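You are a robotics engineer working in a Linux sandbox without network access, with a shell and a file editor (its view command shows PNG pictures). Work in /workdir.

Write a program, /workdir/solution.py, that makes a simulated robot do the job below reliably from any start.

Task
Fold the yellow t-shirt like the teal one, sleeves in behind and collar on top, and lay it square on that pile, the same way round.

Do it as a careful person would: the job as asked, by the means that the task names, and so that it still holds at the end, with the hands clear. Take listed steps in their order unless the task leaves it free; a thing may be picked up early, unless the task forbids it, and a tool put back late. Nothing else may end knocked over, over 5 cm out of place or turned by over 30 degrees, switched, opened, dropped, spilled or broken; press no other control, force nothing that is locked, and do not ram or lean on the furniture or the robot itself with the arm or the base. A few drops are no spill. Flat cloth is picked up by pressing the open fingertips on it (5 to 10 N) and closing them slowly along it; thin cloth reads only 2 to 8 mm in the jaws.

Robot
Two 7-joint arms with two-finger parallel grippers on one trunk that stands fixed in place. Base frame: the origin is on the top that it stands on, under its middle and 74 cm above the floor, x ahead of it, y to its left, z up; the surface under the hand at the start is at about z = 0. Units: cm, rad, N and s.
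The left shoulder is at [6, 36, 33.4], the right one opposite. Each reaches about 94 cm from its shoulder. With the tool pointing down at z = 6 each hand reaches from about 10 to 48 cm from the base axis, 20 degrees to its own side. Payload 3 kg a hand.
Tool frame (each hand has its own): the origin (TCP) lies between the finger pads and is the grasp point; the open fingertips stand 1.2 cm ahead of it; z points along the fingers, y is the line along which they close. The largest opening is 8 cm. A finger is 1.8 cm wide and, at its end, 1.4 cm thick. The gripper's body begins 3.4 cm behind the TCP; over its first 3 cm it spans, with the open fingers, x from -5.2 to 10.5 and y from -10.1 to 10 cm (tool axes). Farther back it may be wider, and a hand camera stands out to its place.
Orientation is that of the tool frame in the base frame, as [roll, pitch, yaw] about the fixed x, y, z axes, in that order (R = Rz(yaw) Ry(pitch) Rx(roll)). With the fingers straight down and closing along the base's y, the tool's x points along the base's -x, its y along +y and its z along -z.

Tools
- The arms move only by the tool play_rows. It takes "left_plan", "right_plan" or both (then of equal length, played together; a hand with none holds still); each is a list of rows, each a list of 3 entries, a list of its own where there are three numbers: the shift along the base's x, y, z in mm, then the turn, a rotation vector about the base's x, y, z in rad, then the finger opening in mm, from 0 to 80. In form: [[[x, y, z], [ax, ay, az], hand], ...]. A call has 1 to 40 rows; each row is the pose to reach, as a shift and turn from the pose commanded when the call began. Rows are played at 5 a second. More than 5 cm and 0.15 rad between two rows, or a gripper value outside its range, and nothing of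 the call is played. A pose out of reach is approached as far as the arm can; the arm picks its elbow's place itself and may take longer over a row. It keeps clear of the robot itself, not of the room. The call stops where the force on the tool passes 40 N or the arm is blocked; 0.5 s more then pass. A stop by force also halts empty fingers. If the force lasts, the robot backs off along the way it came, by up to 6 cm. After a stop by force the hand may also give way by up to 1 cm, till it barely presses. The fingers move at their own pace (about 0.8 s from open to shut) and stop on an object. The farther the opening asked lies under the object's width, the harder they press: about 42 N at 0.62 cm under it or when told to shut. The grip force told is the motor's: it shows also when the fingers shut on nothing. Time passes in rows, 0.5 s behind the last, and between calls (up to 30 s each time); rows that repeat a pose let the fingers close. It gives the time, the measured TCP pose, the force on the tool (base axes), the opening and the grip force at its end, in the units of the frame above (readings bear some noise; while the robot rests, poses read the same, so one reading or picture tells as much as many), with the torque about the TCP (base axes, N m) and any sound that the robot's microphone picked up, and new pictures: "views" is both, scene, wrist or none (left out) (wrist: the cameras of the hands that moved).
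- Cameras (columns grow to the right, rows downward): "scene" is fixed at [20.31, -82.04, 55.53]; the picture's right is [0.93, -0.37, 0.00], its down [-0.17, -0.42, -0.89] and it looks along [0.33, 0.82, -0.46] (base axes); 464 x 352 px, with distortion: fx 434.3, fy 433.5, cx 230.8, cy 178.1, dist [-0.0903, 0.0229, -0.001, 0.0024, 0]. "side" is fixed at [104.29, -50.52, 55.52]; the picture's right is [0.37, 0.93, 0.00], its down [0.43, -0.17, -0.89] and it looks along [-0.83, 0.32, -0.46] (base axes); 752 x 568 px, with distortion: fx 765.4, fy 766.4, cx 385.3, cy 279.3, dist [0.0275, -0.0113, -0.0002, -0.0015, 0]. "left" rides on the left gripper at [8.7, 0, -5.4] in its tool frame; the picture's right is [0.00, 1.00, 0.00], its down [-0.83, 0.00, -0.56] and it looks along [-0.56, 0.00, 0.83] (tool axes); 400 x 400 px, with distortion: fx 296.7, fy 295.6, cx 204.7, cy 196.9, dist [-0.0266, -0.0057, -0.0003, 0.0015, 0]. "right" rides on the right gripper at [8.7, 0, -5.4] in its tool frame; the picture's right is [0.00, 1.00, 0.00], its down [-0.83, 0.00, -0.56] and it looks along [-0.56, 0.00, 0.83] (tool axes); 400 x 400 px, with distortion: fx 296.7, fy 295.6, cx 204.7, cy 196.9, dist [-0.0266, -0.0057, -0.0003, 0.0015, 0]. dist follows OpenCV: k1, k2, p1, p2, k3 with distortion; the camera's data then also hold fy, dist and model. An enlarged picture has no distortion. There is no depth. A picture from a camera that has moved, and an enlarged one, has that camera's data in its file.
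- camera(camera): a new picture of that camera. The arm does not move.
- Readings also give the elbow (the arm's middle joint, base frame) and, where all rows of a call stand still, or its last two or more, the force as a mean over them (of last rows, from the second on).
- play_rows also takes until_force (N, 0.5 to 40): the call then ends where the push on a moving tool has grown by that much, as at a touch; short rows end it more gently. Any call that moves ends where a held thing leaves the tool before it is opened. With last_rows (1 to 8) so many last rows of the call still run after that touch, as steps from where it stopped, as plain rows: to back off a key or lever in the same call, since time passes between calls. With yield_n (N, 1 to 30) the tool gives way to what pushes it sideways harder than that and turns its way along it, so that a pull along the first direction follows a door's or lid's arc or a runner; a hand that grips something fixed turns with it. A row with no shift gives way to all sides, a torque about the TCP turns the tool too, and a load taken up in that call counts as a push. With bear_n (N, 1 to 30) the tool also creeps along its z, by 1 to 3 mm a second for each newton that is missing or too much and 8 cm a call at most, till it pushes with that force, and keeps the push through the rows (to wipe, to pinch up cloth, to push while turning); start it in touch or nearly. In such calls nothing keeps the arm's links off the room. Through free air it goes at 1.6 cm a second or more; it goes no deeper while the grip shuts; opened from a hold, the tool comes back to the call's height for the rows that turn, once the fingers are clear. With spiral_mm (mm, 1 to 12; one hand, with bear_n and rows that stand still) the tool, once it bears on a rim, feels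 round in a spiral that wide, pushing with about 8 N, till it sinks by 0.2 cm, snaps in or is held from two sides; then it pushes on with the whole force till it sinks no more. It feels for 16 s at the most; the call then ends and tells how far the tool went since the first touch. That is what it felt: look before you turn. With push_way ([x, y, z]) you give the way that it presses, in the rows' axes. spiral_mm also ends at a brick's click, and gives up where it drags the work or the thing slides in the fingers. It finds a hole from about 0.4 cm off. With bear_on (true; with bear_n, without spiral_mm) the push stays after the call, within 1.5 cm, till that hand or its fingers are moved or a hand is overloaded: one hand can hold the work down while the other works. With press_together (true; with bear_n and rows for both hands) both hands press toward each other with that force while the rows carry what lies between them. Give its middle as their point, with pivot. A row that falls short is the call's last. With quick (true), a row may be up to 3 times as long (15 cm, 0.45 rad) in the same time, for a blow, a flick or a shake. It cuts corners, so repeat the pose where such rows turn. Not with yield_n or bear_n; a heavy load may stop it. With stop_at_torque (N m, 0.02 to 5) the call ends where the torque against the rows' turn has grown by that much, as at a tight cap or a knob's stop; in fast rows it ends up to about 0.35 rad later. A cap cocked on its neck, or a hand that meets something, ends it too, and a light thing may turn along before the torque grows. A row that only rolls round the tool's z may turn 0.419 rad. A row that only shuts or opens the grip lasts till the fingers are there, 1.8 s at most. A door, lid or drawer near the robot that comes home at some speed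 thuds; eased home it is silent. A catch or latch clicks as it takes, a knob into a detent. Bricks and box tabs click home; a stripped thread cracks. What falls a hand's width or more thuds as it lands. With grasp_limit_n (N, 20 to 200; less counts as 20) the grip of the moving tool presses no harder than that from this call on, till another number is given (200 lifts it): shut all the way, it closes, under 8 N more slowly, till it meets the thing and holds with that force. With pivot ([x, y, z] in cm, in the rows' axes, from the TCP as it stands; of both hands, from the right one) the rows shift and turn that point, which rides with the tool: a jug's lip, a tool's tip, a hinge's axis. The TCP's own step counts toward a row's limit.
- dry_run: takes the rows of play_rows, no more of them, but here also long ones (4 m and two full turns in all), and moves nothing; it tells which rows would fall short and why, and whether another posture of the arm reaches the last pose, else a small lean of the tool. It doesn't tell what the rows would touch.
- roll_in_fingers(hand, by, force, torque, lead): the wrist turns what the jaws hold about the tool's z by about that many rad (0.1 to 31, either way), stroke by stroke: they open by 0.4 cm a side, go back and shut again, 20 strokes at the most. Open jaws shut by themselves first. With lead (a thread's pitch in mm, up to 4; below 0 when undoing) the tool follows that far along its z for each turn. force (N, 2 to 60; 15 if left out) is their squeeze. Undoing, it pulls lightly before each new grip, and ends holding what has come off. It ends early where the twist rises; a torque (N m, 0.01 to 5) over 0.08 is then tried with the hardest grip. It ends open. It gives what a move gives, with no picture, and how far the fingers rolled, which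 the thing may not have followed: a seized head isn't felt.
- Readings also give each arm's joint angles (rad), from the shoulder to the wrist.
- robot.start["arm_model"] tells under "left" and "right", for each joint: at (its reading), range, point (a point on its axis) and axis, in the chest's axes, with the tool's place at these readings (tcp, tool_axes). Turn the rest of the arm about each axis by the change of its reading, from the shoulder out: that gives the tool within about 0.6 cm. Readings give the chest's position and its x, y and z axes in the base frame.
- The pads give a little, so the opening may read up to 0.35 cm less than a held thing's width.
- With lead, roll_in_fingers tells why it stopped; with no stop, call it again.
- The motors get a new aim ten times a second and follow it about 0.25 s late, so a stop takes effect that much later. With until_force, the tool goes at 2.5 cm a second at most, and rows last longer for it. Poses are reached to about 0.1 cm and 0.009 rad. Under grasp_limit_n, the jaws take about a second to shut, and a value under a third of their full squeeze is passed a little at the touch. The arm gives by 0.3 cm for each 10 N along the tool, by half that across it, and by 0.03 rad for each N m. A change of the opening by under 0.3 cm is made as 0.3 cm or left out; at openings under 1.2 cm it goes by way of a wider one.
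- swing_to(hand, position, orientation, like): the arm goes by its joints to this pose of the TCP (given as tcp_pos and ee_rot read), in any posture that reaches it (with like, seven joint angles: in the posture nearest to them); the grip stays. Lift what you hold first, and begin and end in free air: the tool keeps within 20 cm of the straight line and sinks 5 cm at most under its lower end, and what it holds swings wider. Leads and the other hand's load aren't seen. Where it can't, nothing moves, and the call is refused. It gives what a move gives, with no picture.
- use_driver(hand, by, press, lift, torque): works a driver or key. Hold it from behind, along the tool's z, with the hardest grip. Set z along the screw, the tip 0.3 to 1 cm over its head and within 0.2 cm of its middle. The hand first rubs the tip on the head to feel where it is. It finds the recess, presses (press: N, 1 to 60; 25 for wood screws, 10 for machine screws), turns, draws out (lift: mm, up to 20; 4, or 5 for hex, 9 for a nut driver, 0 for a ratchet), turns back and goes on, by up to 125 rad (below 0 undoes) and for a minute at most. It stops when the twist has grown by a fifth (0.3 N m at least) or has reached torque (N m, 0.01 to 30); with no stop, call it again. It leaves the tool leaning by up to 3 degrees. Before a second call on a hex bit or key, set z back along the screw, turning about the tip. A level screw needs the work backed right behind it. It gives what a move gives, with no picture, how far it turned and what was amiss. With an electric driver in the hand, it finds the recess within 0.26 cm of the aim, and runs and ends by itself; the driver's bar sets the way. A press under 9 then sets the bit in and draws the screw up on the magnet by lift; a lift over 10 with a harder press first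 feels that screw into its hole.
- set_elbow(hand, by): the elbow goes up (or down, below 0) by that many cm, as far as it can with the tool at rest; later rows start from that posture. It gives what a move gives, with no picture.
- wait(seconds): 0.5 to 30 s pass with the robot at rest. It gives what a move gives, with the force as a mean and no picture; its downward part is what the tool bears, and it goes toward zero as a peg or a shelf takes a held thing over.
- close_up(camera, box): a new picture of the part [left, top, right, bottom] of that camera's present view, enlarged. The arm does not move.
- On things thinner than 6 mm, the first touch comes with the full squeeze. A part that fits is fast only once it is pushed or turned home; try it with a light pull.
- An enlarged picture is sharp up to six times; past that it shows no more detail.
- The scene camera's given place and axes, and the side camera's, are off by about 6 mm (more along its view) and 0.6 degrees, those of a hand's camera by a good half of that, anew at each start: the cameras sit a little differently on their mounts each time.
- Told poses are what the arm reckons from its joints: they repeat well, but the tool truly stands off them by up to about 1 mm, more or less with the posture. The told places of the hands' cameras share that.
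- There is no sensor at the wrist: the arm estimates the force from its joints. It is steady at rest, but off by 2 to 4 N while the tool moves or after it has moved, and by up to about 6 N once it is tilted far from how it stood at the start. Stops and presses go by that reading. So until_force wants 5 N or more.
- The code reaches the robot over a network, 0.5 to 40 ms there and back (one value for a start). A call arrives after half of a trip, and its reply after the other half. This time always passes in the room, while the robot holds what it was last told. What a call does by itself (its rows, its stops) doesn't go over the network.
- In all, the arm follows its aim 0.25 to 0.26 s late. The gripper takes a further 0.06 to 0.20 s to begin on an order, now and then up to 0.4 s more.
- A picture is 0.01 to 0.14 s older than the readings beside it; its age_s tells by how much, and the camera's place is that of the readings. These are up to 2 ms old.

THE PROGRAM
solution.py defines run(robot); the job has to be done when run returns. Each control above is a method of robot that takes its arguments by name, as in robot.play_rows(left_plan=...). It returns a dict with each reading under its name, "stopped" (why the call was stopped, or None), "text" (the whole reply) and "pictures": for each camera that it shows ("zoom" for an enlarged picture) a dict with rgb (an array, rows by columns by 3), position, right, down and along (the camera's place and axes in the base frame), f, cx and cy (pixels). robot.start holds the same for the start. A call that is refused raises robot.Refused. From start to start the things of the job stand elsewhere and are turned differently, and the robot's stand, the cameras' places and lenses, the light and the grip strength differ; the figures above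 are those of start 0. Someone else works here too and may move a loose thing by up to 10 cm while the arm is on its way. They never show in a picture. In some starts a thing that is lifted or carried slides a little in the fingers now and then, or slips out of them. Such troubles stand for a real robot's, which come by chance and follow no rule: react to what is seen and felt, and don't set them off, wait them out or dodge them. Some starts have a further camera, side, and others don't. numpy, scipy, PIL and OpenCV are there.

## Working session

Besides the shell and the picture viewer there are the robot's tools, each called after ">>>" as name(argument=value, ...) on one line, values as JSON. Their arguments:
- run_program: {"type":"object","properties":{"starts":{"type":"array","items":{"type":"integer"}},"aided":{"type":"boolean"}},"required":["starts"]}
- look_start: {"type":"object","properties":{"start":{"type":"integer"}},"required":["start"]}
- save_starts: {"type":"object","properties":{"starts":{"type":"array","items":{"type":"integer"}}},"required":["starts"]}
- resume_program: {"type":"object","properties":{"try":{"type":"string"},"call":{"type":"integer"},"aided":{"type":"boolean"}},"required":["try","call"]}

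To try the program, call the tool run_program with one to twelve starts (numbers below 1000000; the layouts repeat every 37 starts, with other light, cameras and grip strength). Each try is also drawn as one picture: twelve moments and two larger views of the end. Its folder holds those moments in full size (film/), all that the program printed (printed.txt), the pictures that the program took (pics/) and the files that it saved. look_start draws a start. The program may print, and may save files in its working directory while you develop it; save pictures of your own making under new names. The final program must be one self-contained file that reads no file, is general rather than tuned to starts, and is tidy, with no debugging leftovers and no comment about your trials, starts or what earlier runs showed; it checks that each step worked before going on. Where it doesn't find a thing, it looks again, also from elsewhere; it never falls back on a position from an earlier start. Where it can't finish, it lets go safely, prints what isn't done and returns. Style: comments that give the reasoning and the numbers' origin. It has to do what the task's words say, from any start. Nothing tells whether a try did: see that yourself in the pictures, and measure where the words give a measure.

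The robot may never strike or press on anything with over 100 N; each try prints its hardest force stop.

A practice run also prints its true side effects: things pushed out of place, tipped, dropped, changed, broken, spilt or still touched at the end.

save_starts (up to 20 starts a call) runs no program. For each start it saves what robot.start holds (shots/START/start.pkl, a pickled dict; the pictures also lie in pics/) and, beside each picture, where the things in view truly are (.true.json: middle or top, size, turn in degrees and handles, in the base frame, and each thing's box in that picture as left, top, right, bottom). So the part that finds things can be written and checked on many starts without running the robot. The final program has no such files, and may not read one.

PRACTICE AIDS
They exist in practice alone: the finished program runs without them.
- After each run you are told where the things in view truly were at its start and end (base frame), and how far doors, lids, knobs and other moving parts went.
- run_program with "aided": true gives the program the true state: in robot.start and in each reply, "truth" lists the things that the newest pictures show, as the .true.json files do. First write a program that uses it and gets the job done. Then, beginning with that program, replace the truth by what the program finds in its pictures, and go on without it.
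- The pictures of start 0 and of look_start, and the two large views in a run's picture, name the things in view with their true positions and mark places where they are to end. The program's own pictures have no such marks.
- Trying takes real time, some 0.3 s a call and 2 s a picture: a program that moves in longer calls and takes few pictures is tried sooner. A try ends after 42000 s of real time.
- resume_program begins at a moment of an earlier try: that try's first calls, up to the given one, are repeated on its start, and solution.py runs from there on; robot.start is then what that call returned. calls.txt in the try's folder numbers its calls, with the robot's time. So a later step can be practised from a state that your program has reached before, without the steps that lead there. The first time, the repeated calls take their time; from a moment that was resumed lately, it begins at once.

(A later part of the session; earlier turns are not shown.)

```bash
cd /workdir; cat dev/c_plan.py dev/d_shirt.py
```

```text
RADII = np.array([9, 8, 8, 7, 6.5, 6.5, 6, 6, 7, 7, 6, 5, 4, 5.3, 4, 3, 2.5], np.float32)
GIRTHS = RADII + 1.5 * np.isin(np.arange(len(RADII)), (8, 9, 10)).astype(np.float32)
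BODY = np.array([(x, y, -3.4) for x in (-3.2, 3.2) for y in (-10, -5, 0, 5, 10)] + [(10.5, 0, -4)])
FINGERTIPS = np.array([(0, y, 1.2) for y in (-3.3, 0, 3.3)])
TWISTS = (0, -0.5, 0.5, -1.0, 1.0, -1.57, 1.57)
PINCH_LEANS = ((0, 0), (0.12, 0), (0.22, 0), (0.32, 0), (-0.15, 0), (-0.3, 0), (-0.42, 0), (-0.55, 0))
AIR_LEANS = ((0, 0), (0, 0.3), (0, 0.55), (0, -0.3), (0, -0.55), (-0.3, 0), (0.25, 0), (0.25, -0.3))
PARKED = {h: np.array([pose(BASE[h] + 32 * unit(SIDE[h] * out), 42, SIDE[h] * (out - 0.8), grip=80) for out in (0.3, 0.9, 1.4)]) for h in HANDS}
PILE_HALF = np.array([9.45, 11.45])
PILE_TOP = 4.2


def tool_axes(p):
    return attitude(p.reshape(-1, 7)).as_matrix().reshape(*p.shape[:-1], 3, 3)


def links(hand, p):
    x, y, z = np.moveaxis(tool_axes(p), -1, 0)
    tcp, shoulder = p[..., :3], np.append(BASE[hand], 33.4)
    flange = tcp - 20.7 * z
    out = direction((flange - shoulder) * [1, 1, 0])
    wrist = flange - 8.8 * direction(out - z * (out * z).sum(-1, keepdims=True))
    span, way = length(wrist - shoulder)[..., None], direction(wrist - shoulder)
    along = (32.66 ** 2 - 39.28 ** 2 + span ** 2) / (2 * span)
    up = [0, 0, 1] * (way * out).sum(-1, keepdims=True) - out * way[..., 2:]
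    elbow = shoulder + along * way + np.sqrt((32.66 ** 2 - along ** 2).clip(0)) * direction(up)
    spheres = ([shoulder * [1, 1, t] + 0 * tcp for t in (0.25, 0.6, 1)]
               + [shoulder + t * (elbow - shoulder) for t in (0.33, 0.67, 1)]
               + [elbow + t * (wrist - elbow) for t in (0.25, 0.5, 0.75, 1)]
               + [flange, flange + 8 * z] + [tcp - 7 * z + t * y for t in (-6.5, 0, 6.5)] + [tcp - 6 * z + 8 * x, tcp - z])
    return np.stack(spheres, -2).astype(np.float32), span[..., 0]


def posture(hand, p):
    shoulder, elbow, wrist = links(hand, p)[0][[2, 5, 9]]
    out = bearing(wrist - shoulder)
    upper, fore = (np.arctan2(link[:2] @ unit(out), link[2]) for link in (elbow - shoulder, wrist - elbow))
    joints = [-SIDE[hand] * out, upper - 0.255, 0, fore - upper + 0.467, 0, np.pi - 0.212 - fore - p[4:6] @ unit(out), SIDE[hand] * (p[3] - out)]
    return [float(q) for q in joints]


def gaps(a, b, first=0):
    return (length(a[..., first:, None, :] - b[..., None, first:, :]) - GIRTHS[first:, None] - GIRTHS[first:]).min((-1, -2))


def worry(margin):
    return np.exp(-np.maximum(margin, -8) / 1.2)


def off_box(frame, half, xy):
    beyond = abs(frame.local(xy[..., :2])) - half
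    return length(beyond.clip(0)) + beyond.max(-1).clip(max=0)


class Room:
    def __init__(self, ways, edges, pile):
        self.ways, self.edges, self.pile = ways, edges, pile
        self.docks, self.sites, self.pile_for_sites = [], {}, pile

    def with_pile(self, pile):
        return Room(self.ways, self.edges, pile)

    def inside_edge(self, xy):
        return (self.edges - xy @ self.ways.T).min(-1)

    def off_pile(self, xy):
        return off_box(self.pile, PILE_HALF, xy)

    def off_robot(self, xy):
        return np.minimum.reduce([length(xy) - 5.5] + [length(xy - BASE[h]) - 9 for h in HANDS])

    def free(self, xy):
        return np.minimum.reduce([self.inside_edge(xy), self.off_pile(xy), self.off_robot(xy)])

    def footing(self, xy):
        return np.minimum(abs(self.off_pile(xy)) - 0.5, np.minimum(self.inside_edge(xy) - 1, self.off_robot(xy)))

    def height(self, xy):
        return PILE_TOP * np.clip(0.75 - self.off_pile(xy) / 2, 0, 1)

    def spot(self, xy):
        return np.append(xy, 1.5 + PILE_TOP * (self.off_pile(xy) < 0))

    def over_pile(self, track):
        lift = PILE_TOP * np.clip(2.5 - self.off_pile(track) / 2, 0, 1) * (track[:, 2] < 12)
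        return track + np.outer(lift, [0, 0, 1])

    def headroom(self, poses):
        axes = np.swapaxes(tool_axes(poses), -1, -2)
        body, tips = (poses[..., None, :3] + points @ axes for points in (BODY, FINGERTIPS))
        return np.minimum.reduce([body[..., 2].min(-1) - 0.5, np.maximum(body[..., 2] - PILE_TOP, self.off_pile(body) - 0.5).min(-1),
                                  np.maximum(tips[..., 2] - PILE_TOP + 1.5, self.off_pile(tips) - 0.8).min(-1)])

    def arm_cost(self, hand, poses):
        spheres, span = links(hand, poses)
        margins = [1.5 * (span - 22), 1.5 * (71.4 - span), 10 * (2.86 - abs(poses[..., 3] - middle_yaw(hand, poses))),
                   (length(spheres[..., :2]) - RADII).min(-1) - 1.5,
                   (length(spheres[..., 10:, None, :] - spheres[..., None, :3, :]) - RADII[10:, None] - RADII[:3]).min((-1, -2)) + 0.5,
                   length(spheres[..., 10, :] - np.append(BASE[OTHER[hand]], 33.4)) - 18, 3 * self.headroom(poses)]
        return spheres, worry(np.array(margins)).sum(0)


def choices(hand, track, twists, first_leans, leans):
    yaw = np.unwrap(track[:, 3])[:, None] + twists
    yaw -= 2 * np.pi * np.rint((yaw - middle_yaw(hand, track)[:, None]).mean(0) / (2 * np.pi))
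    leans = np.array([first_leans] + [leans] * (len(track) - 1))[:, None]
    poses = np.zeros((*yaw.shape, leans.shape[2], 7))
    poses[..., :track.shape[1]] = track[:, None, None]
    poses[..., 3] = yaw[..., None]
    poses[..., 4:6] += unit(poses[..., 3]) * leans[..., :1] + direction(poses[..., :2] - BASE[hand]) * leans[..., 1:]
    poses[..., :2] -= 1.2 * poses[..., 4:6]
    return poses


class Plan:
    def __init__(self, room, tracks, pinching=HANDS, cost=0.0, note=None, twists=TWISTS[:5], twist_cost=0.15, leans=None):
        self.room, self.moving, self.pinching, self.extra, self.note = room, list(tracks), pinching, cost, note
        self.poses, self.costs, spheres = {}, {}, {}
        for h in HANDS:
            if h in tracks:
                air = leans or AIR_LEANS
                self.poses[h] = choices(h, np.asarray(tracks[h], float), twists, leans or (PINCH_LEANS if h in pinching else air), air)
                liking = twist_cost * np.abs(twists)[:, None] + 0.2 * length(self.poses[h][..., 4:6])
            else:
                self.poses[h], liking = PARKED[h][None, :, None], 0.02 * np.arange(3)[:, None]
            spheres[h], cost = room.arm_cost(h, self.poses[h])
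            if h in tracks and h in pinching:
                above = self.poses[h][0].copy()
                above[..., :3] -= 12 * tool_axes(above)[..., 2]
                cost[0] = np.maximum(cost[0], room.arm_cost(h, above)[1]) + 0.8 * length(above[..., 4:6])
            self.costs[h] = cost + liking
        a, b = (spheres[h].reshape(len(spheres[h]), -1, 3) for h in HANDS)
        apart = np.sqrt(abs((a * a).sum(-1)[:, :, None] + (b * b).sum(-1)[:, None] - 2 * a @ b.transpose(0, 2, 1)))
        apart = apart.reshape(-1, *spheres['left'].shape[1:4], *spheres['right'].shape[1:4])
        self.meeting = worry(((apart - GIRTHS[:, None, None, None]).min(3) - GIRTHS).min(-1))
        self.choose()

    def choose(self):
        total = self.meeting + self.costs['left'][..., None, None] + self.costs['right'][:, None, None]
        each = total.min((2, 4))
        overall = (each.mean(0) + each.max(0)) / 2
        twists = np.unravel_index(overall.argmin(), overall.shape)
        self.cost, self.stops = self.extra + overall.min(), []
        for k, table in enumerate(total[:, twists[0], :, twists[1]]):
            leans = np.unravel_index(table.argmin(), table.shape)
            self.stops.append({h: self.poses[h][k % len(self.poses[h]), twist, lean] for h, twist, lean in zip(HANDS, twists, leans)})

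    def shun(self, hand, poses, weights):
        for p, weight in zip(poses, weights):
            d = self.poses[hand] - p
            self.costs[hand] += weight * np.exp(-(length(d[..., :3]) / 3.5) ** 2 - (d[..., 3] / 0.5) ** 2 - (length(d[..., 4:6]) / 0.2) ** 2)
        self.choose()


def reach_cost(points):
    cost = 0
    for hand in HANDS:
        xy, z, other = points[hand][..., :2], points[hand][..., 2], points[OTHER[hand]][..., :2]
        radius, way = length(xy - BASE[hand]), direction(xy - BASE[hand])
        farthest = 11 + np.sqrt(72 ** 2 - (z - 12.7) ** 2)
        cost = cost + worry(radius - 20) + worry(farthest - radius) + worry(length(xy) - 14) + worry(length(xy - BASE[OTHER[hand]]) - 19)
        for thing, gap in ((other, 8), (np.zeros(2), 8)):
            aside = -SIDE[hand] * (way[..., 0] * (thing - xy)[..., 1] - way[..., 1] * (thing - xy)[..., 0])
            cost = cost + worry(np.where(((thing - xy) * way).sum(-1) < 0, aside, length(thing - xy)) / 2 - gap / 2).clip(max=8)
    return cost


OPEN_END = globals().get('START', 0) in globals().get('OPEN_STARTS', ())
FOLDS = (8.7, 9.0) if OPEN_END else (7.5, 8.6)
STRETCH = 0.7
SPREAD = 0.6
HALF_OUTLINE = np.array([(0, -1.3), (3, -1.1), (4.3, -0.7), (5.15, -0.15), (6.3, -1), (13.8, -4), (19.5, -7.2), (25.1, -11.4),
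                         (19.9, -19.1), (16.3, -18), (16.3, -43), (0, -43)])
SHOULDER = np.array([FOLDS[1] + 1.2, -3.8])
CUFF = np.array([23.2, -11.7])
HEM_CORNER = np.array([15.0, -41.7])
HEM_FOLD = np.array([FOLDS[0] + 1.4, -41.6])
CHORD = SHOULDER[1] - HEM_FOLD[1]
PACKET_GRIP = np.array([FOLDS[1] - 0.8, -3.3 if OPEN_END else -20])


def fold_line(y):
    return np.interp(y, (-43, -4), FOLDS)


class Frame:
    def __init__(self, origin, angle, sign=1):
        self.origin, self.angle, self.sign = np.asarray(origin, float), angle, sign
        self.axes = np.array([sign * unit(angle - np.pi / 2), unit(angle)])

    def __call__(self, points):
        points = np.array(points, float)
        points[..., :2] = self.origin + points[..., :2] @ self.axes
        return points

    def local(self, xy):
        return (xy - self.origin) @ self.axes.T


def patch(xs, ys):
    return np.array([(x, y) for x in xs for y in ys], float)


def mirrored(half):
    return np.vstack([half, half[::-1] * [-1, 1]])


def along_edges(polygon, step=0.5):
    walked = np.r_[0, np.cumsum(length(np.diff(polygon, axis=0)))]
    return np.stack([np.interp(np.linspace(0, walked[-1], int(walked[-1] / step) + 2), walked, c) for c in polygon.T], -1)


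def pair(hand, a, b):
    return dict(zip((hand, OTHER[hand]), np.broadcast_arrays(np.asarray(a, float), np.asarray(b, float))))


def either_way(a, b):
    return [(0, pair(hand, a, b)) for hand in HANDS]


def on_table(points):
    return np.c_[points, [1.5] * len(points)][:, None]


def placed(frame, tracks):
    return {h: frame(track) for h, track in tracks.items()}


def facing(tracks):
    return {h: np.c_[tracks[h], bearing(tracks[OTHER[h]] - tracks[h])] for h in HANDS}


def swept(tracks):
    ends = along_edges(np.hstack([track[:, :2] for track in tracks.values()]), 7)
    return np.linspace(ends[:, :2], ends[:, 2:], 7).reshape(-1, 2)


def trail(end, way, hang, drag):
    rows = np.array([(hang + drag, hang + 5), ((hang + drag) / 2 - 1.5, hang / 2 + 1), (5, 6.5), (0, 2.7)])
    return np.c_[end - rows[:, :1] * way, rows[:, 1]]


def side_tracks(drag, chord=CHORD):
    return [trail(SHOULDER - [0, down], (1, 0), 35, drag) for down in (0, chord)]


def end_tracks(kind, half, drag):
    y, way, hang = dict(shoulders=(-4.6, 1, 39), hem=(HEM_CORNER[1], -1, 42))[kind]
    return [trail((x, y), (0, way), hang, drag) for x in (half, -half)]


def arc(start, end, z, end_z):
    start, end = np.asarray(start, float), np.asarray(end, float)
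    radius = max(length(end - start) / 2, 2)
    return np.array([(*(start + t * (end - start)), z + t * (end_z - z) + up * radius)
                     for t, up in ((0, 0), (0.17, 0.55), (0.5, 0.85), (0.83, 0.52), (1, 0))])


def carried(grips, tracks):
    t = np.array([0.08, 0.35, 0.7, 1])
    start, end = np.array([grips[h] for h in HANDS]), np.array([tracks[h][0] for h in HANDS])
    across = [(left - right)[:2] for left, right in (start, end)]
    turns = [np.pi / 2 + wrap(bearing(d) - np.pi / 2) for d in across]
    half = min(length(start[0] - start[1]), length(across[1])) / 2 * unit(turns[0] + t * (turns[1] - turns[0]))
    middle = (np.outer(1 - t, start.mean(0)) + np.outer(t, end.mean(0)))[:, :2]
    z = np.maximum(end[0, 2] * np.array([0.42, 0.8, 1, 1]), start[:, 2].max())
    return {h: np.vstack([grips[h], np.c_[middle + SIDE[h] * half, z], tracks[h]]) for h in HANDS}


def corner_hand(room):
    return 'right' if room.pile.axes[0, 1] > 0 else 'left'


def landing(room, xs=(-PACKET_GRIP[0], PACKET_GRIP[0]), hang=16 if OPEN_END else 20):
    drag, way, end = (2, -1, 5.0) if OPEN_END else (8, 1, -9.1)
    rows = np.array([(hang + drag + 1, hang + 5), (hang + drag, hang - 0.5), (8.5, hang / 2 + 1.5), (2.5, 6), (0, 2.7)]) * [way, 1] + [end, PILE_TOP]
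    return pair(corner_hand(room), *(room.pile(np.c_[[x] * len(rows), rows]) for x in xs))


def push_plans(room, goal, loaded):
    by = room.pile.local(goal.origin)
    outward = -np.sign(by) * (abs(by) == abs(by).max())
    across = outward[::-1] * [-1, 1]
    bare, plans = room.with_pile(Frame((999, 0), 0)), []
    for hand, stance in itertools.product(HANDS, PUSH_STANCES[:3] if loaded else PUSH_STANCES):
        if max(length(frame.origin - BASE[hand]) for frame in (room.pile, goal)) < 85:
            lean = (stance.sideways * across - stance.ahead * outward) @ goal.axes
            steer = 0 if stance.opening else np.clip(-20 * direction(by) @ across, -5, 5)
            for aside in [np.sign(stance.sideways) + steer] + ([-2.5, 2.5] if outward[0] and stance.opening else []):
                face = outward * (PILE_HALF + 0.7) + aside * across
                points = [room.pile(face + 2.3 * outward), *np.linspace(room.pile(face), goal(face), 4)]
                track = [pose(point, stance.z, bearing(outward @ goal.axes), lean, stance.opening) for point in points]
                cost = 0.1 * abs(aside) + 0.5 * stance.ahead + (0 if stance.opening else 0.5)
                plans.append(Plan(bare, {hand: track}, [hand], cost, twists=(stance.twist,), twist_cost=0, leans=[(0, 0)]))
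    return plans


def push_cost(room, goal, loaded=False):
    distance = length(goal.origin - room.pile.origin)
    return min([plan.cost for plan in push_plans(room, goal, loaded)] + [3.5]) + 0.02 * distance if distance > 1 else 0


def way_of(pile, goal):
    return np.linspace(pile(PILE_OUTLINE[::6]), goal(PILE_OUTLINE[::6]), 20).reshape(-1, 2)


def way_is_clear(room, goal):
    way = way_of(room.pile, goal)
    return room.inside_edge(way).min() > -3 and room.off_robot(way).min() > min(1, room.off_robot(room.pile(PILE_OUTLINE)).min() - 1.5)


def waiting_rooms(room):
    yield room
    for way in (-1, 1):
        goals = (Frame(room.pile([way * x, 0]), room.pile.angle) for x in range(48, 5, -3))
        for goal in goals:
            if way_is_clear(room, goal) and push_cost(room, goal) + push_cost(room.with_pile(goal), room.pile) < 0.6 + 0.035 * length(goal.origin - room.pile.origin):
                yield room.with_pile(goal)
                break


def find_docks(room, home):
    docks = []
    for by in [(x, 0) for x in range(-33, 19, 3)] + [(0, y) for y in range(9, 36, 3)]:
        there = room.with_pile(Frame(home(by), home.angle))
        if way_is_clear(room, there.pile):
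            cost = CARE * Plan(there, facing(landing(there)), (), twist_cost=0.5).cost
            docks.append((cost + (push_cost(room, there.pile) + push_cost(there, home, loaded=True) if cost < 6 else 9), there.pile))
    least = min(cost for cost, _ in docks)
    LOG('docks', [(round(float(cost), 1), home.local(there.origin).round().tolist()) for cost, there in sorted(docks, key=lambda dock: dock[0])[:4]])
    return [(cost - least, dock) for cost, dock in docks if cost < least + 3]


def docking_costs(room, packet):
    costs = []
    for cost, dock in room.docks:
        middle, half = Frame((room.pile.origin + dock.origin) / 2, dock.angle), abs(dock.local(room.pile.origin)) / 2
        costs.append(cost + worry(off_box(middle, PILE_HALF + half, packet).min(-1) - 1.5) + worry(off_box(dock, PILE_HALF, packet).min(-1) - 3.5))
    return np.array(costs)


def best_dock(room, packet, grips, count=2):
    costs, rated = docking_costs(room, packet), []
    for k in np.argsort(costs)[:count]:
        dock = room.docks[k][1]
        there = room.with_pile(dock) if length(dock.origin - room.pile.origin) > 3.5 else room
        rated.append((costs[k] + CARE * Plan(there, facing(carried(grips, landing(there))), twists=TWISTS[:3], twist_cost=0.5).cost, there.pile))
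    return min(rated, key=lambda dock: dock[0])


CARE = 2
PILE_OUTLINE = along_edges(mirrored(np.array([(0, 10.3), (3, 10.5), (5, 11.1), (6.6, 9.9), (8.7, 9.1), (9.2, 8), (9, -2), (8.7, -9), (7.7, -10.7), (0, -11.4)])))
Stance = collections.namedtuple('Stance', 'twist ahead sideways z opening')
PUSH_STANCES = [Stance(0, 0.45, 0, 1.75, 80), Stance(0, 0.45, 0.28, 2.05, 0), Stance(0, 0.45, -0.28, 2.05, 0),
                Stance(0, 0, 0, 2.3, 80), Stance(np.pi, 0, 0, 2.3, 80), Stance(np.pi, 0.25, 0, 1.9, 80)]
Lay = collections.namedtuple('Lay', 'tracks bare pinches loose later cost drag sign packet', defaults=((), 0, 0, 1, ()))
Site = collections.namedtuple('Site', 'total cost frame lay')


def cone_lays(hand):
    held = (0, 37, 22)
    tracks = pair(hand, [(0, 4, 51), held, held], [(0, -12, 75), (0, -3, 1.5), (0, 6, 1.5)])
    return [Lay(tracks, patch((-3, 3), (-3, 7)), np.array([(0.0, 2)]), patch((-6, 6), (15, 30)))]


def wide_lays(hand):
    for drag, short, sign in itertools.product((4, 9, 14), (0, 8), (1, -1)):
        rows = np.array([(0, short - 32 - drag, 37), (0, short - 15 - drag / 2, 18), (0, min(short - 4, -1), 6 + max(short - 3, 0)), (0, 0, 2.6)])
        shoulders = np.array([(20.4, short - 12.9), (1.6, short - 27.8)])
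        top = np.array([(17, -21), (10, -27), (-13, -30), (-14, -21), (-8, -12), (8, -12)]) + [0, short]
        yield Lay(pair(hand, rows + [23, 0, 0], rows - [23, 0, 0]), np.array([(-23.0, 0), (-17, -6), (17, -6)]), shoulders, top,
                  [either_way(*on_table(shoulders))], 0.06 * (14 - drag) + 0.07 * short, drag, sign)


def side_lays(hand, room):
    far = np.array([CUFF, HEM_CORNER, SHOULDER]) * [-1, 1]
    flap = pair(hand, *(arc(p, (-2 * fold_line(p[1]) - p[0], p[1]), 1.5, 3)[::2] for p in far[:2]))
    half = either_way(*(arc((way * (FOLDS[0] - 0.6), -41.9), (way * (FOLDS[0] - 0.6), -6), 1.5, 4)[[0, 2, 3, 4]] for way in (1, -1)))
    for drag, sign in itertools.product((4, 9, 14), (1, -1)):
        corners = pair(corner_hand(room), *on_table([PACKET_GRIP * [sign, 1], PACKET_GRIP * [-sign, 1]]))
        yield Lay(pair(hand, *side_tracks(drag)), patch((-9, 0, 9), np.linspace(-43, 0, 9)), far, patch([-16.3], np.linspace(-43, -5, 6)),
                  [[(0, flap)], half, [(0, corners)]], 0.06 * (14 - drag), drag, sign, along_edges(mirrored(np.array([(0, 0), (9.5, 0), (9.5, -22.5), (0, -22.5)])), 7))


def end_lays(hand, kind, side_sites):
    grips = np.array([SHOULDER, HEM_FOLD])
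    least = min(site.total for site in side_sites.values())
    later = [[(site.total - least, pair(h, *on_table(grips) * [-sign, 1, 1])) for (h, sign), site in side_sites.items()]]
    if kind == 'shoulders':
        later.append(either_way(*on_table([HEM_CORNER, HEM_CORNER * [-1, 1]])))
    for drag in (3, 7, 11):
        yield Lay(pair(hand, *end_tracks(kind, 12 if kind == 'shoulders' else 15, drag)), patch((-8, 0, 8), np.linspace(-38, -8, 6)),
                  mirrored(np.array([SHOULDER, HALF_OUTLINE[10]])), mirrored(np.array([(16.3, -30), (18, -18), (18, -6), (5, 0)])), later, 0.08 * (11 - drag), drag)


def find_sites(room, lays, count):
    spots = patch(np.arange(8, 66, 2.0), np.arange(-44, 45, 2.0))
    spots = spots[room.free(spots) > 1]
    found = []
    for lay, angle in itertools.product(lays, np.radians(np.arange(0, 360, 10))):
        turned = Frame((0, 0), angle, lay.sign)
        if direction(turned(lay.tracks['left'][-1] - lay.tracks['right'][-1])[:2])[1] < -0.45:
            continue
        origins = spots - turned(lay.bare.mean(0))
        cost = lay.cost + worry(room.free(origins[:, None] + turned(lay.bare)).min(1) - 0.5)
        origins, cost = np.c_[origins, 0 * cost][cost < 5, None], cost[cost < 5]
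        if not len(cost):
            continue
        at = lambda points: origins[..., :2] + turned(points)
        cost += (worry(room.footing(at(lay.pinches)) - 1.5).clip(max=3) + 0.6 * (room.off_pile(at(lay.pinches)) < 0)).sum(1)
        cost += 1.5 * (1 - np.clip(room.free(at(lay.loose)) / 4 + 0.5, 0, 1)).mean(1)
        cost += worry(room.off_robot(at(swept(lay.tracks))).min(1) - 1)
        ends = at([track[-1, :2] for track in lay.tracks.values()])
        cost += worry(room.inside_edge(ends).min(1) / 2 + 1.5) + worry(room.off_pile(ends).min(1) - 3).clip(max=1.5)
        reach = lambda tracks: reach_cost({h: origins + turned(track) for h, track in tracks.items()}).max(1) / 2
        total = cost + reach(lay.tracks) + sum(np.min([extra + reach(tracks) for extra, tracks in step], 0) for step in lay.later)
        if len(lay.packet):
            total += docking_costs(room, at(lay.packet)).min(0)
        found += [Site(total[i], cost[i], Frame(origins[i, 0, :2], angle, lay.sign), lay) for i in np.argsort(total)[:5:2]]
    rated = []
    for _, cost, frame, lay in sorted(found, key=lambda site: site.total)[:count]:
        arms = lambda tracks, pinching=HANDS: Plan(room, facing(placed(frame, tracks)), pinching, twists=TWISTS[:3]).cost
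        later = [min(extra + arms(tracks) for extra, tracks in step) for step in lay.later]
        if len(lay.packet):
            grips = {h: track[0] for h, track in placed(frame, lay.later[-1][0][1]).items()}
            later = [later[0], CARE * later[1], best_dock(room, frame(lay.packet), grips)[0]]
        cost += sum(later)
        rated.append(Site(cost + arms(lay.tracks, ()), cost, frame, lay))
    return sorted(rated, key=lambda site: site.total)


def sites(room, kind, hand):
    if length(room.pile.origin - room.pile_for_sites.origin) > 4:
        room.sites, room.pile_for_sites = {}, room.pile
    if (kind, hand) not in room.sites:
        if kind == 'side':
            lays = side_lays(hand, room)
        elif kind in ('shoulders', 'hem'):
            lays = end_lays(hand, kind, {(h, site.frame.sign): site for h in HANDS for site in sites(room, 'side', h)[::-1]})
        else:
            lays = dict(cone=cone_lays, wide=wide_lays)[kind](hand)
        room.sites[kind, hand] = find_sites(room, lays, dict(cone=10, side=50).get(kind, 20))
        LOG('sites', kind, hand, [round(float(s.total), 1) for s in room.sites[kind, hand][:3]])
    return room.sites[kind, hand]


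def least_cost(room, kind, hands=HANDS):
    return min([site.total for hand in hands for site in sites(room, kind, hand)] + [20])
```

```bash
cd /workdir; cat dev/e_see.py
```

```text
def is_print(rgb, saturation=0.3):
    h, s, v = hsv(rgb)
    return ((h < 20) | (h > 345) | ((h > 74) & (h < 150))) & (s > saturation) & (v > 0.1)


def is_shirt(rgb):
    return is_yellow(rgb) | is_print(rgb, 0.55)


def unhidden(pic):
    v, u = np.indices(pic['rgb'].shape[:2])
    return ((v - pic['cy']) / pic['f'] < 0.24) | (abs(u - pic['cx']) / pic['f'] < 0.3)


def signed_distance(mask):
    return np.where(mask, ndimage.distance_transform_edt(mask) - 0.5, 0.5 - ndimage.distance_transform_edt(~mask))


class Shape:
    def __init__(self, pics, centre, z, test=is_shirt):
        self.grid = grid = Grid(centre, 45, 0.25)
        self.pics, self.z = pics, z(grid.xy) if callable(z) else np.full((grid.n, grid.n), z)
        depths = []
        for pic in pics:
            vote = grid.sample(pic, np.where(test(pic['rgb']), 1, -1) * unhidden(pic), self.z)
            seen = abs(vote) > 1e-3
            if (vote > 0).any():
                nearest = ndimage.distance_transform_edt(~seen, return_distances=False, return_indices=True)
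                blob = ndimage.binary_fill_holes(ndimage.binary_opening(vote[tuple(nearest)] > 0, iterations=2))
                depths.append(np.where(ndimage.binary_closing(seen), signed_distance(blob) * grid.step, np.nan))
        low, high = (how.reduce(depths + [np.full_like(self.z, np.nan)]) for how in (np.fmin, np.fmax))
        both = np.nan_to_num(low + np.minimum(high - low, 0.8) / 2, nan=-1)
        self.mask = ndimage.binary_fill_holes(largest(ndimage.gaussian_filter(both, 1) > 0))
        self.points = grid.xy[self.mask]
        self.area = len(self.points) * grid.step ** 2
        self.depth = signed_distance(self.mask) * grid.step
        self.printed = ((self.depth > 2) & (sum(grid.sample(p, is_print(p['rgb']), self.z) for p in pics) > 0.5)).sum() * grid.step ** 2
        self.outline = np.zeros((0, 2))
        if self.area:
            ring = max(cv2.findContours(self.mask.astype(np.uint8), cv2.RETR_EXTERNAL, cv2.CHAIN_APPROX_NONE)[0], key=len)
            ring = ndimage.gaussian_filter1d(grid.origin + grid.step * ring[:, 0, ::-1], 1.0, axis=0, mode='wrap')
            self.outline = along_edges(ring if cv2.contourArea(ring.astype(np.float32), True) > 0 else ring[::-1], 0.25)

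    def inside(self, xy):
        return self.grid.read(self.depth, np.asarray(xy, float))

    def raised(self, xy):
        return np.concatenate([xy, self.grid.read(self.z, xy)[..., None]], -1)

    def extent(self, frame, axis, ats, way):
        local = frame.local(self.points)
        return np.array([way * (way * local[abs(local[:, 1 - axis] - at) < 0.4, axis]).max(initial=-99) for at in ats])

    def tip(self, near, way, reach, room, inset=1.15):
        points = self.grid.xy[(self.depth > inset) & (length(self.grid.xy - near) < reach)]
        points = points[room.footing(points) > 1]
        return points[np.argmax(points @ way)] if len(points) else None

    def change(self, pic, spot):
        near = Grid(spot, 7, 0.5)
        rows = np.indices(pic['rgb'].shape[:2])[0]
        vote = near.sample(pic, np.where(is_shirt(pic['rgb']), 1, -1) * ((rows - pic['cy']) / pic['f'] < 0.22), self.raised(near.xy)[..., 2])
        depth = self.inside(near.xy)
        gone, come = (((sign * depth > 1.5) & (sign * vote < -0.5)).mean() for sign in (1, -1))
        LOG('   still', gone, come)
        return max(gone, come / 2)

    def lobes(self, room):
        core = self.depth > min(4.5, 0.8 * self.depth.max())
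        beyond, nearest = ndimage.distance_transform_edt(~core, return_indices=True)
        beyond = beyond * self.grid.step * (self.depth > 1.1) * (room.footing(self.grid.xy) > 1.3)
        found = []
        for _ in range(6):
            index = np.unravel_index(beyond.argmax(), beyond.shape)
            spot = self.grid.xy[index]
            found.append((beyond[index], spot, bearing(self.grid.xy[tuple(nearest[:, index[0], index[1]])] - spot)))
            beyond[length(self.grid.xy - spot) < 6] = 0
        return found

    def corners(self):
        ring, found = self.outline, []
        arm = np.arange(6, 45)
        for i in range(len(ring)):
            lines = []
            for part in (ring[(i + arm) % len(ring)], ring[(i - arm) % len(ring)]):
                middle = part.mean(0)
                spread, axes = np.linalg.eigh(np.cov((part - middle).T))
                lines.append((middle, axes[:, 1] * np.sign(axes[:, 1] @ (middle - ring[i])), np.sqrt(abs(spread[0]))))
            (p, u, rough_u), (q, v, rough_v) = lines
            angle = np.arccos(np.clip(u @ v, -1, 1))
            if not 0.95 < angle < 2.0 or self.inside(ring[i] + 3 * (u + v)) < 1:
                continue
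            apex = p + u * np.linalg.solve(np.c_[u, -v], q - p)[0]
            found.append(Corner(rough_u + rough_v + 0.3 * length(apex - ring[i]) + 0.6 * abs(angle - 1.5), apex, (u, v)))
        best = []
        for corner in sorted(found, key=lambda c: c.flaw):
            if all(length(corner.apex - other.apex) > 6 for other in best):
                best.append(corner)
        return best


Corner = collections.namedtuple('Corner', 'flaw apex edges')
OUTLINE = along_edges(mirrored(HALF_OUTLINE), 0.6)
FLAT_SIDE = OUTLINE[OUTLINE[:, 0] > -5.8]
TOP_EDGE = FLAT_SIDE[(FLAT_SIDE[:, 1] > -8) | (FLAT_SIDE[:, 0] > 19)]
COLLAR = OUTLINE[(abs(OUTLINE[:, 0]) < 8.3) & (OUTLINE[:, 1] > -5)]
NECKLINE = along_edges(np.array([(-2, -6.8), (0, -7.2), (2, -6.8), (3.7, -5.7), (5, -4)]), 0.3)


def misfit(misses):
    return float(np.sqrt(np.mean(np.minimum(np.square(misses), 1.44))))


def fit(shape, points, frame):
    def misses(p):
        depth = shape.inside(Frame(p[:2], p[2] / 20, frame.sign)(points))
        return depth - np.clip(np.median(depth), -0.7, 0.7)
    found = optimize.least_squares(misses, [*frame.origin, 20 * frame.angle], loss='cauchy', f_scale=0.6, max_nfev=40)
    return misfit(found.fun), Frame(found.x[:2], found.x[2] / 20, frame.sign)


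def find_folded(shape):
    middle, _, degrees = cv2.minAreaRect(shape.outline.astype(np.float32))
    return sorted((fit(shape, PILE_OUTLINE, Frame(middle, np.radians(degrees + 90 * k))) for k in range(4)), key=lambda f: f[0])


def find_pile(pics, near):
    shape = Shape(pics, near, PILE_TOP - 0.4, is_teal)
    return find_folded(shape)[0] if shape.area > 300 else (np.inf, None)


def find_tops(shape):
    ring, found = shape.outline, []
    cuff, collar = HALF_OUTLINE[7], HALF_OUTLINE[3]
    for sign in (1, -1):
        other = np.roll(ring, -93 * sign, 0)
        angles = np.pi / 2 + bearing(other - ring) - bearing((collar - cuff) * [sign, 1])
        frames = [Frame(p - Frame((0, 0), a, sign)((cuff + collar) / 2), a, sign) for p, a in zip((ring + other)[::2] / 2, angles[::2])]
        rough = np.minimum(abs(shape.inside([f(TOP_EDGE) for f in frames])), 2.5).mean(1)
        minima = np.flatnonzero(rough == ndimage.minimum_filter1d(rough, 11, mode='wrap'))
        for i in minima[np.argsort(rough[minima])[:3]]:
            flaw, frame = fit(shape, TOP_EDGE, frames[i])
            collar_flaw, own = fit(shape, COLLAR, frame)
            if flaw < 0.37:
                found.append((flaw, frame))
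            elif flaw < 0.56 and collar_flaw < 0.23 and length(own.origin - frame.origin) < 2:
                found.append((flaw, own))
    return sorted(found, key=lambda f: f[0])


def neckline_contrast(shape, frame):
    normal = direction(np.gradient(NECKLINE, axis=0)) @ [[0, 1], [-1, 0]]
    shifts = patch(np.arange(-1.2, 1.3, 0.2), np.arange(-1, 1.1, 0.2))[:, None]
    best = 0
    for pic in shape.pics:
        light = np.log(cv2.GaussianBlur(pic['rgb'].astype(np.float32).sum(-1), (0, 0), 0.6) + 1)
        outer, seam, inner = (cv2.remap(light, *project(pic, shape.raised(frame(NECKLINE + shifts + d * normal))), cv2.INTER_LINEAR) for d in (-0.55, 0, 0.55))
        dark = ndimage.uniform_filter1d(np.minimum(outer, inner) - seam, 5, axis=1)
        best = max(best, np.percentile(dark, 30, axis=1).max())
    return best


def face_up(shape, frame):
    return shape.printed > 1.5 or neckline_contrast(shape, frame) > 0.025


def hem_frame(corner, across, along):
    sign = np.sign(wrap(bearing(across) - bearing(along)))
    turned = Frame((0, 0), bearing(along + unit(bearing(across) - sign * np.pi / 2)), sign)
    return Frame(corner.apex - turned(HALF_OUTLINE[10]), turned.angle, sign)


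def find_flat_sides(shape, corners):
    for corner in corners:
        for across, along in itertools.permutations(corner.edges):
            hem = hem_frame(corner, across, along)
            fits = [fit(shape, COLLAR, Frame(hem([x, 0]), hem.angle, hem.sign)) for x in (-3, 0, 3)]
            for flaw, collar in sorted(fits, key=lambda f: f[0]):
                x, y = hem.local(collar.origin)
                LOG('   flat?', corner.apex, flaw, x, y, wrap(collar.angle - hem.angle)) if abs(x) < 8 and abs(y) < 8 else None
                if flaw < 0.3 and -4 < x < 2.5 and abs(y) < 3 and abs(wrap(collar.angle - hem.angle)) < 0.3:
                    yield flaw + 0.1 * abs(x), collar, hem
                    break


def squared(shape, heading):
    middle, _, degrees = cv2.minAreaRect(shape.outline.astype(np.float32))
    frame = Frame(middle, min(np.radians(degrees + 90 * np.arange(4)), key=lambda a: abs(wrap(a - heading))))
    reach = np.ptp(frame.local(shape.outline)[:, 1]) / 2
    ys = np.linspace(2.5 - reach, reach - 5, 10)
    slope, shift = np.polyfit(ys, (shape.extent(frame, 0, ys, 1) + shape.extent(frame, 0, ys, -1)) / 2, 1)
    return Frame(frame([shift, 0]), frame.angle - np.arctan(slope))


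def measure_packet(shape, heading):
    frame = squared(shape, heading)
    local = frame.local(shape.outline)
    size = np.ptp(local, axis=0)
    frame = Frame(frame([0, local[:, 1].min() + size[1] / 2]), frame.angle)
    LOG('packet size', size, 'sides', *(shape.extent(frame, 0, np.linspace(-8, 7, 6), way).round(1) for way in (1, -1)), 'ends', *(shape.extent(frame, 1, np.arange(-7.5, 8, 2.5), way).round(1) for way in (1, -1)))
    return frame, size


def untidiness(shape, pile):
    both = Shape(shape.pics, pile.origin, PILE_TOP + 0.5, lambda rgb: is_teal(rgb) | is_shirt(rgb))
    own, whole = (np.percentile(pile.local(s.outline), (2, 98), axis=0) for s in (shape, both))
    off = max(abs(own - [-PILE_HALF, PILE_HALF]).max(), abs(whole - own).max())
    size = abs(own[1] - own[0] - 2 * PILE_HALF).max()
    sides = np.array([way * shape.extent(pile, 0, np.linspace(own[0, 1] + 1, own[1, 1] - 1, 30), way) for way in (1, -1)])
    jut = (sides.max(1) - np.median(sides, 1)).max()
    LOG('LANDED own', own, 'whole', whole, 'off', off, 'size', own[1] - own[0], 'jut', jut)
    return max(off / 2.5, size / 2.5, jut / 1.5)
```

```bash
cd /workdir; cat dev/f_moves.py
```

```text
Pinch = collections.namedtuple('Pinch', 'opening thickness least further')
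AT_SEAM = Pinch(30, 0, 0.14, 0.8)
AT_TIP = Pinch(28, 0.2, 0.14, 0.8)
AT_CORNER = Pinch(30, 0, 0.22, 0.6)
AT_OPEN_HEM = Pinch(42, 0, 0.32, 1.3)
AT_STRIP = Pinch(40, 0.15, 0.26, 0.3)
AT_PACKET = Pinch(50, 0.5, 0.55, 0.2) if OPEN_END else Pinch(38, 0.5, 0.4, 0.3)


class Setback(Exception):
    pass


class NoWay(Setback):
    pass


class Lost(Exception):
    pass


def at_speed(stops, speed):
    return [dict(stop, speed=speed) for stop in stops]


def spaced(stop, more):
    return {h: shifted(stop[h], more / 2 * direction((stop[h] - stop[OTHER[h]])[:2])) for h in HANDS}


class Worker:
    def __init__(self, robot):
        self.arms = Arms(robot)
        self.holding = set()
        self.room = self.plan = None
        self.failed_plans = []
        self.gains = dict.fromkeys(HANDS, np.ones(3))
        self.empty_pinches = self.alarms = 0
        self.dice = np.random.default_rng(0)

    def move(self, *stops, **options):
        if not self.arms.move(*stops, **options):
            self.failed_plans += [self.plan] if self.plan and 'left the' not in str(self.arms.reading['stopped']) else []
            raise Setback(self.arms.reading['stopped'] or 'an arm fell short')
        self.check_hold()

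    def check_hold(self):
        if any(self.arms.width(h) < 0.08 for h in self.holding):
            raise Setback('the cloth slipped out of the fingers')

    def swing(self, goal):
        todo = list(goal)
        for _ in range(2):
            todo = [h for h in todo if not self.arms.swing(h, goal[h])]
        if todo and len(goal) == 2:
            first, second = todo[0], OTHER[todo[0]]
            if any(self.arms.swing(second, p) for p in PARKED[second]):
                todo = [h for h in (first, second) if not self.arms.swing(h, goal[h])]
        return todo

    def picture(self, hand):
        return balanced(self.arms.picture(hand), self.gains[hand])

    def look(self, target):
        for ahead, apart in ((15, 27), (22, 32), (12, 38)):
            if not self.swing({h: camera_pose(np.array([0.5 * target[0] + ahead, 0.6 * target[1] + apart * SIDE[h], 56]), target) for h in HANDS}):
                break
        return [self.picture(h) for h in HANDS]

    def watch(self, hand, target, height):
        offsets = np.vstack([[0, 0], *(r * unit(np.arange(6) * np.pi / 3) for r in (11, 22))])
        eyes = np.array([(*(target + offset), height) for offset in offsets for _ in range(5)])
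        poses = np.array([camera_pose(eye, target, middle_yaw(hand, target) + 0.9 * (k % 5 - 2)) for k, eye in enumerate(eyes)])
        spheres, cost = self.room.arm_cost(hand, poses)
        theirs = links(OTHER[hand], self.arms.now(OTHER[hand]))[0]
        seen = np.c_[target + np.vstack([[0, 0], 13 * unit(np.arange(6) * np.pi / 3)]), np.zeros(7)]
        sight = np.linspace(eyes[:, None], seen, 8).transpose(1, 0, 2, 3).reshape(len(eyes), -1, 1, 3)
        cost += worry(gaps(spheres, theirs) - 2) + 0.5 * worry((length(sight - theirs) - RADII).min((1, 2)) / 2)
        cost += 0.015 * length(eyes[:, :2] - target) + 0.03 * abs(poses[:, 3] - self.arms.now(hand)[3])
        if not any(self.arms.swing(hand, p) for p in poses[np.argsort(cost)[:8]]):
            raise NoWay('no way to a place to look from')
        return [self.picture(hand)]

    def first_clash(self, room, stops):
        steps, ends = self.arms.steps(stops)
        poses = {h: np.array([step.get(h, self.arms.now(h)) for step in steps]) for h in HANDS}
        meet = gaps(*(links(h, poses[h])[0] for h in HANDS), first=11) < 0
        for hands, bad in [(HANDS, meet)] + [([h], room.headroom(poses[h]) < 0) for h in steps[0]]:
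            if bad[2:].any():
                LOG('   clash', hands, 'stop', int(np.searchsorted(ends, 2 + bad[2:].argmax())))
                return hands, int(np.searchsorted(ends, 2 + bad[2:].argmax()))
        return None

    def ready_poses(self, plan, variety):
        offsets = np.vstack([[0, 0], *(r * unit(np.arange(6) * np.pi / 3) for r in (4, 8))])
        poses, spheres, costs = {}, {}, {}
        for h, first in plan.stops[0].items():
            above = [shifted(backed(first, up), offset) for up in (17, 24) for offset in offsets]
            poses[h] = np.array([self.arms.now(h)] if h in self.holding else above if h in plan.pinching else [first])
            spheres[h], cost = self.room.arm_cost(h, poses[h])
            costs[h] = (cost + worry(links(h, poses[h])[1] - 23) + worry(length(poses[h][:, :2]) - 16)
                        + 0.03 * length(poses[h][:, :3] - first[:3]) + variety * self.dice.random(len(cost)))
        total = costs['left'][:, None] + costs['right'] + worry((gaps(spheres['left'][:, None], spheres['right']) - 3) / 2)
        return {h: poses[h][k] for h, k in zip(HANDS, np.unravel_index(total.argmin(), total.shape)) if h not in self.holding}

    def approach(self, plans):
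        for failed, plan, hand in itertools.product(self.failed_plans[-3:], plans, HANDS):
            plan.shun(hand, [stop[hand] for stop in failed.stops], itertools.repeat(0.3))
        swings = 0
        for attempt in range(60):
            plan = self.plan = min(plans, key=lambda p: p.cost)
            ready, miss = self.ready_poses(plan, 0.15 * swings), None
            if attempt % 12 == 11 or any(length((self.arms.now(h) - p)[:3]) > 13 or abs((self.arms.now(h) - p)[3]) > 1.1 for h, p in ready.items()):
                swings += 1
                if swings > 8:
                    break
                refused = self.swing(ready)
                miss = refused and (refused, 0)
            stops = [{h: stop[h] for h in plan.moving} for stop in plan.stops]
            hover = {h: backed(p, 9, 55) if h in plan.pinching else p for h, p in stops[0].items()}
            miss = miss or self.first_clash(plan.room, [hover, *stops]) or self.arms.first_miss([hover, *stops])
            if not miss:
                LOG('plan cost', plan.cost, 'extra', plan.extra, 'tries', attempt, 'swings', swings)
                return plan, hover, stops
            for hand, other_plan in itertools.product(miss[0], plans):
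                other_plan.shun(hand, [plan.stops[max(miss[1] - back, 0)][hand] for back in (1, 2)], (0.8, 0.25))
        raise NoWay('the arms have no way for the next step')

    def pinch(self, poses, pinches):
        low = {h: changed(p, p[2] + 0.12 + pinches[h].thickness + 0.5 * length(p[4:6]), pinches[h].opening) for h, p in poses.items()}
        shut = {h: changed(p, grip=0) for h, p in low.items()}
        self.move({h: backed(p, 2.0) for h, p in low.items()}, dict(low, speed=6))
        self.arms.move(low, low, shut, shut, bear_n=8, push_way=[0, 0, -1])

    def take(self, shape, plans):
        if not plans:
            raise NoWay('no place to take the cloth to')
        plan, hover, stops = self.approach(plans)
        if plan.pinching:
            self.move(hover, views='wrist')
            change = max(shape.change(balanced(self.arms.reading['pictures'][h], self.gains[h]), stops[0][h][:2]) for h in plan.pinching)
            self.alarms = self.alarms + 1 if change > 0.15 * (1 + self.alarms) else 0
            if self.alarms:
                raise Setback('the shirt has been moved')
            self.pinch({h: stops[0][h] for h in plan.pinching}, plan.pinching)
            for _ in range(2):
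                thin = {h: pinch for h, pinch in plan.pinching.items() if self.arms.width(h) < pinch.least}
                if thin:
                    LOG('REPINCH', list(thin), [self.arms.width(h) for h in thin])
                    self.move({h: backed(self.arms.now(h), 0.8) for h in thin}, {h: backed(self.arms.now(h), 2.5, thin[h].opening) for h in thin})
                    for stop, h in itertools.product(stops if len(plan.moving) == 2 else [], thin):
                        stop[h] = shifted(stop[h], thin[h].further * direction((stop[OTHER[h]] - stop[h])[:2]))
                    self.pinch({h: stops[0][h] for h in thin}, thin)
            self.holding |= set(plan.pinching)
            self.empty_pinches = self.empty_pinches + 1 if any(self.arms.width(h) < 0.14 for h in plan.pinching) else 0
            if self.empty_pinches:
                raise Setback('a pinch caught nothing')
        return stops[1:], plan.note

    def lifted(self):
        return {h: shifted(self.arms.now(h), (0, 0, 1.2)) for h in self.holding}

    def release(self, hands, wipe=(0, 0)):
        self.holding -= set(hands)
        if hands:
            opened = {h: changed(self.arms.now(h), grip=20 if any(wipe) else 32) for h in hands}
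            wiped = {h: changed(shifted(p, wipe), grip=32) for h, p in opened.items()}
            self.arms.move(opened)
            self.arms.move(*[dict(wiped, speed=8)] * any(wipe), {h: backed(p, 4) for h, p in wiped.items()}, {h: backed(p, 12, 80) for h, p in wiped.items()})

    def carry_and_lay(self, stops, feel=0.0, speeds=(23, 22, 11), wipe=(0, 0)):
        if feel:
            self.move(self.lifted(), *at_speed(stops[:4], speeds[0]))
            self.arms.move(dict(spaced(stops[4], feel), speed=2.5), until_force=6)
            self.check_hold()
            lacking = length((stops[4]['left'] - stops[4]['right'])[:2]) + feel - length((self.arms.now('left') - self.arms.now('right'))[:2])
            LOG('stretch lacking', lacking)
            stops = [spaced(stop, -max(lacking, 0)) for stop in stops]
        else:
            self.move(self.lifted(), *at_speed([*stops[:3], stops[4]], speeds[0]))
        LOG.shot(self.arms, 'HANG', 'scene')
        self.move(*at_speed(stops[5:-1], speeds[1]), *at_speed(stops[-1:], speeds[2]))
        self.release(HANDS, wipe)

    def see_pile(self, pics, near):
        flaw, pile = find_pile(pics, near.origin)
        LOG('   pile', flaw, pile and (near.local(pile.origin).round(1).tolist(), round(np.degrees(wrap(pile.angle - near.angle)), 1)))
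        if flaw < 0.45:
            self.room.pile = Frame(pile.origin, near.angle + wrap(4 * (pile.angle - near.angle)) / 4)
        return flaw < 0.45

    def watch_pile(self, target):
        hand = min(HANDS, key=lambda h: length(target - BASE[h]))
        self.swing({OTHER[hand]: PARKED[OTHER[hand]][0]})
        return self.watch(hand, target, 46)

    def push_pile(self, goal, loaded):
        plan, hover, stops = self.approach(push_plans(self.room, goal, loaded))
        hand, = hover
        beside, touch, *_, end = (stop[hand] for stop in stops)
        LOG('PUSH', hand, self.room.pile.local(goal.origin), 'lean', length(touch[4:6]), 'yaw', wrap(touch[3] - goal.angle), 'at', self.room.pile.local(touch[:2]))
        self.move(hover, {hand: backed(beside, 4)}, {hand: beside, 'speed': 8}, {hand: touch, 'speed': 6})
        self.arms.move({hand: end, 'speed': 9})
        now = self.arms.now(hand)
        self.room.pile = Frame(goal.origin + (now - end)[:2], goal.angle)
        clear = shifted(now, 0.6 * (beside - touch)[:2])
        self.move({hand: clear}, {hand: backed(clear, 12, 80)})

    def move_bare_pile(self, goal):
        for _ in range(3):
            before = self.room.pile.origin
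            if length(before - goal.origin) < 3.5:
                return
            self.push_pile(goal, loaded=False)
            expected = self.room.pile
            self.see_pile(self.watch_pile(expected.origin), expected) or self.see_pile(self.look((before + expected.origin) / 2), expected)
            LOG.truth(LOG.last, 'PUSHED')
```

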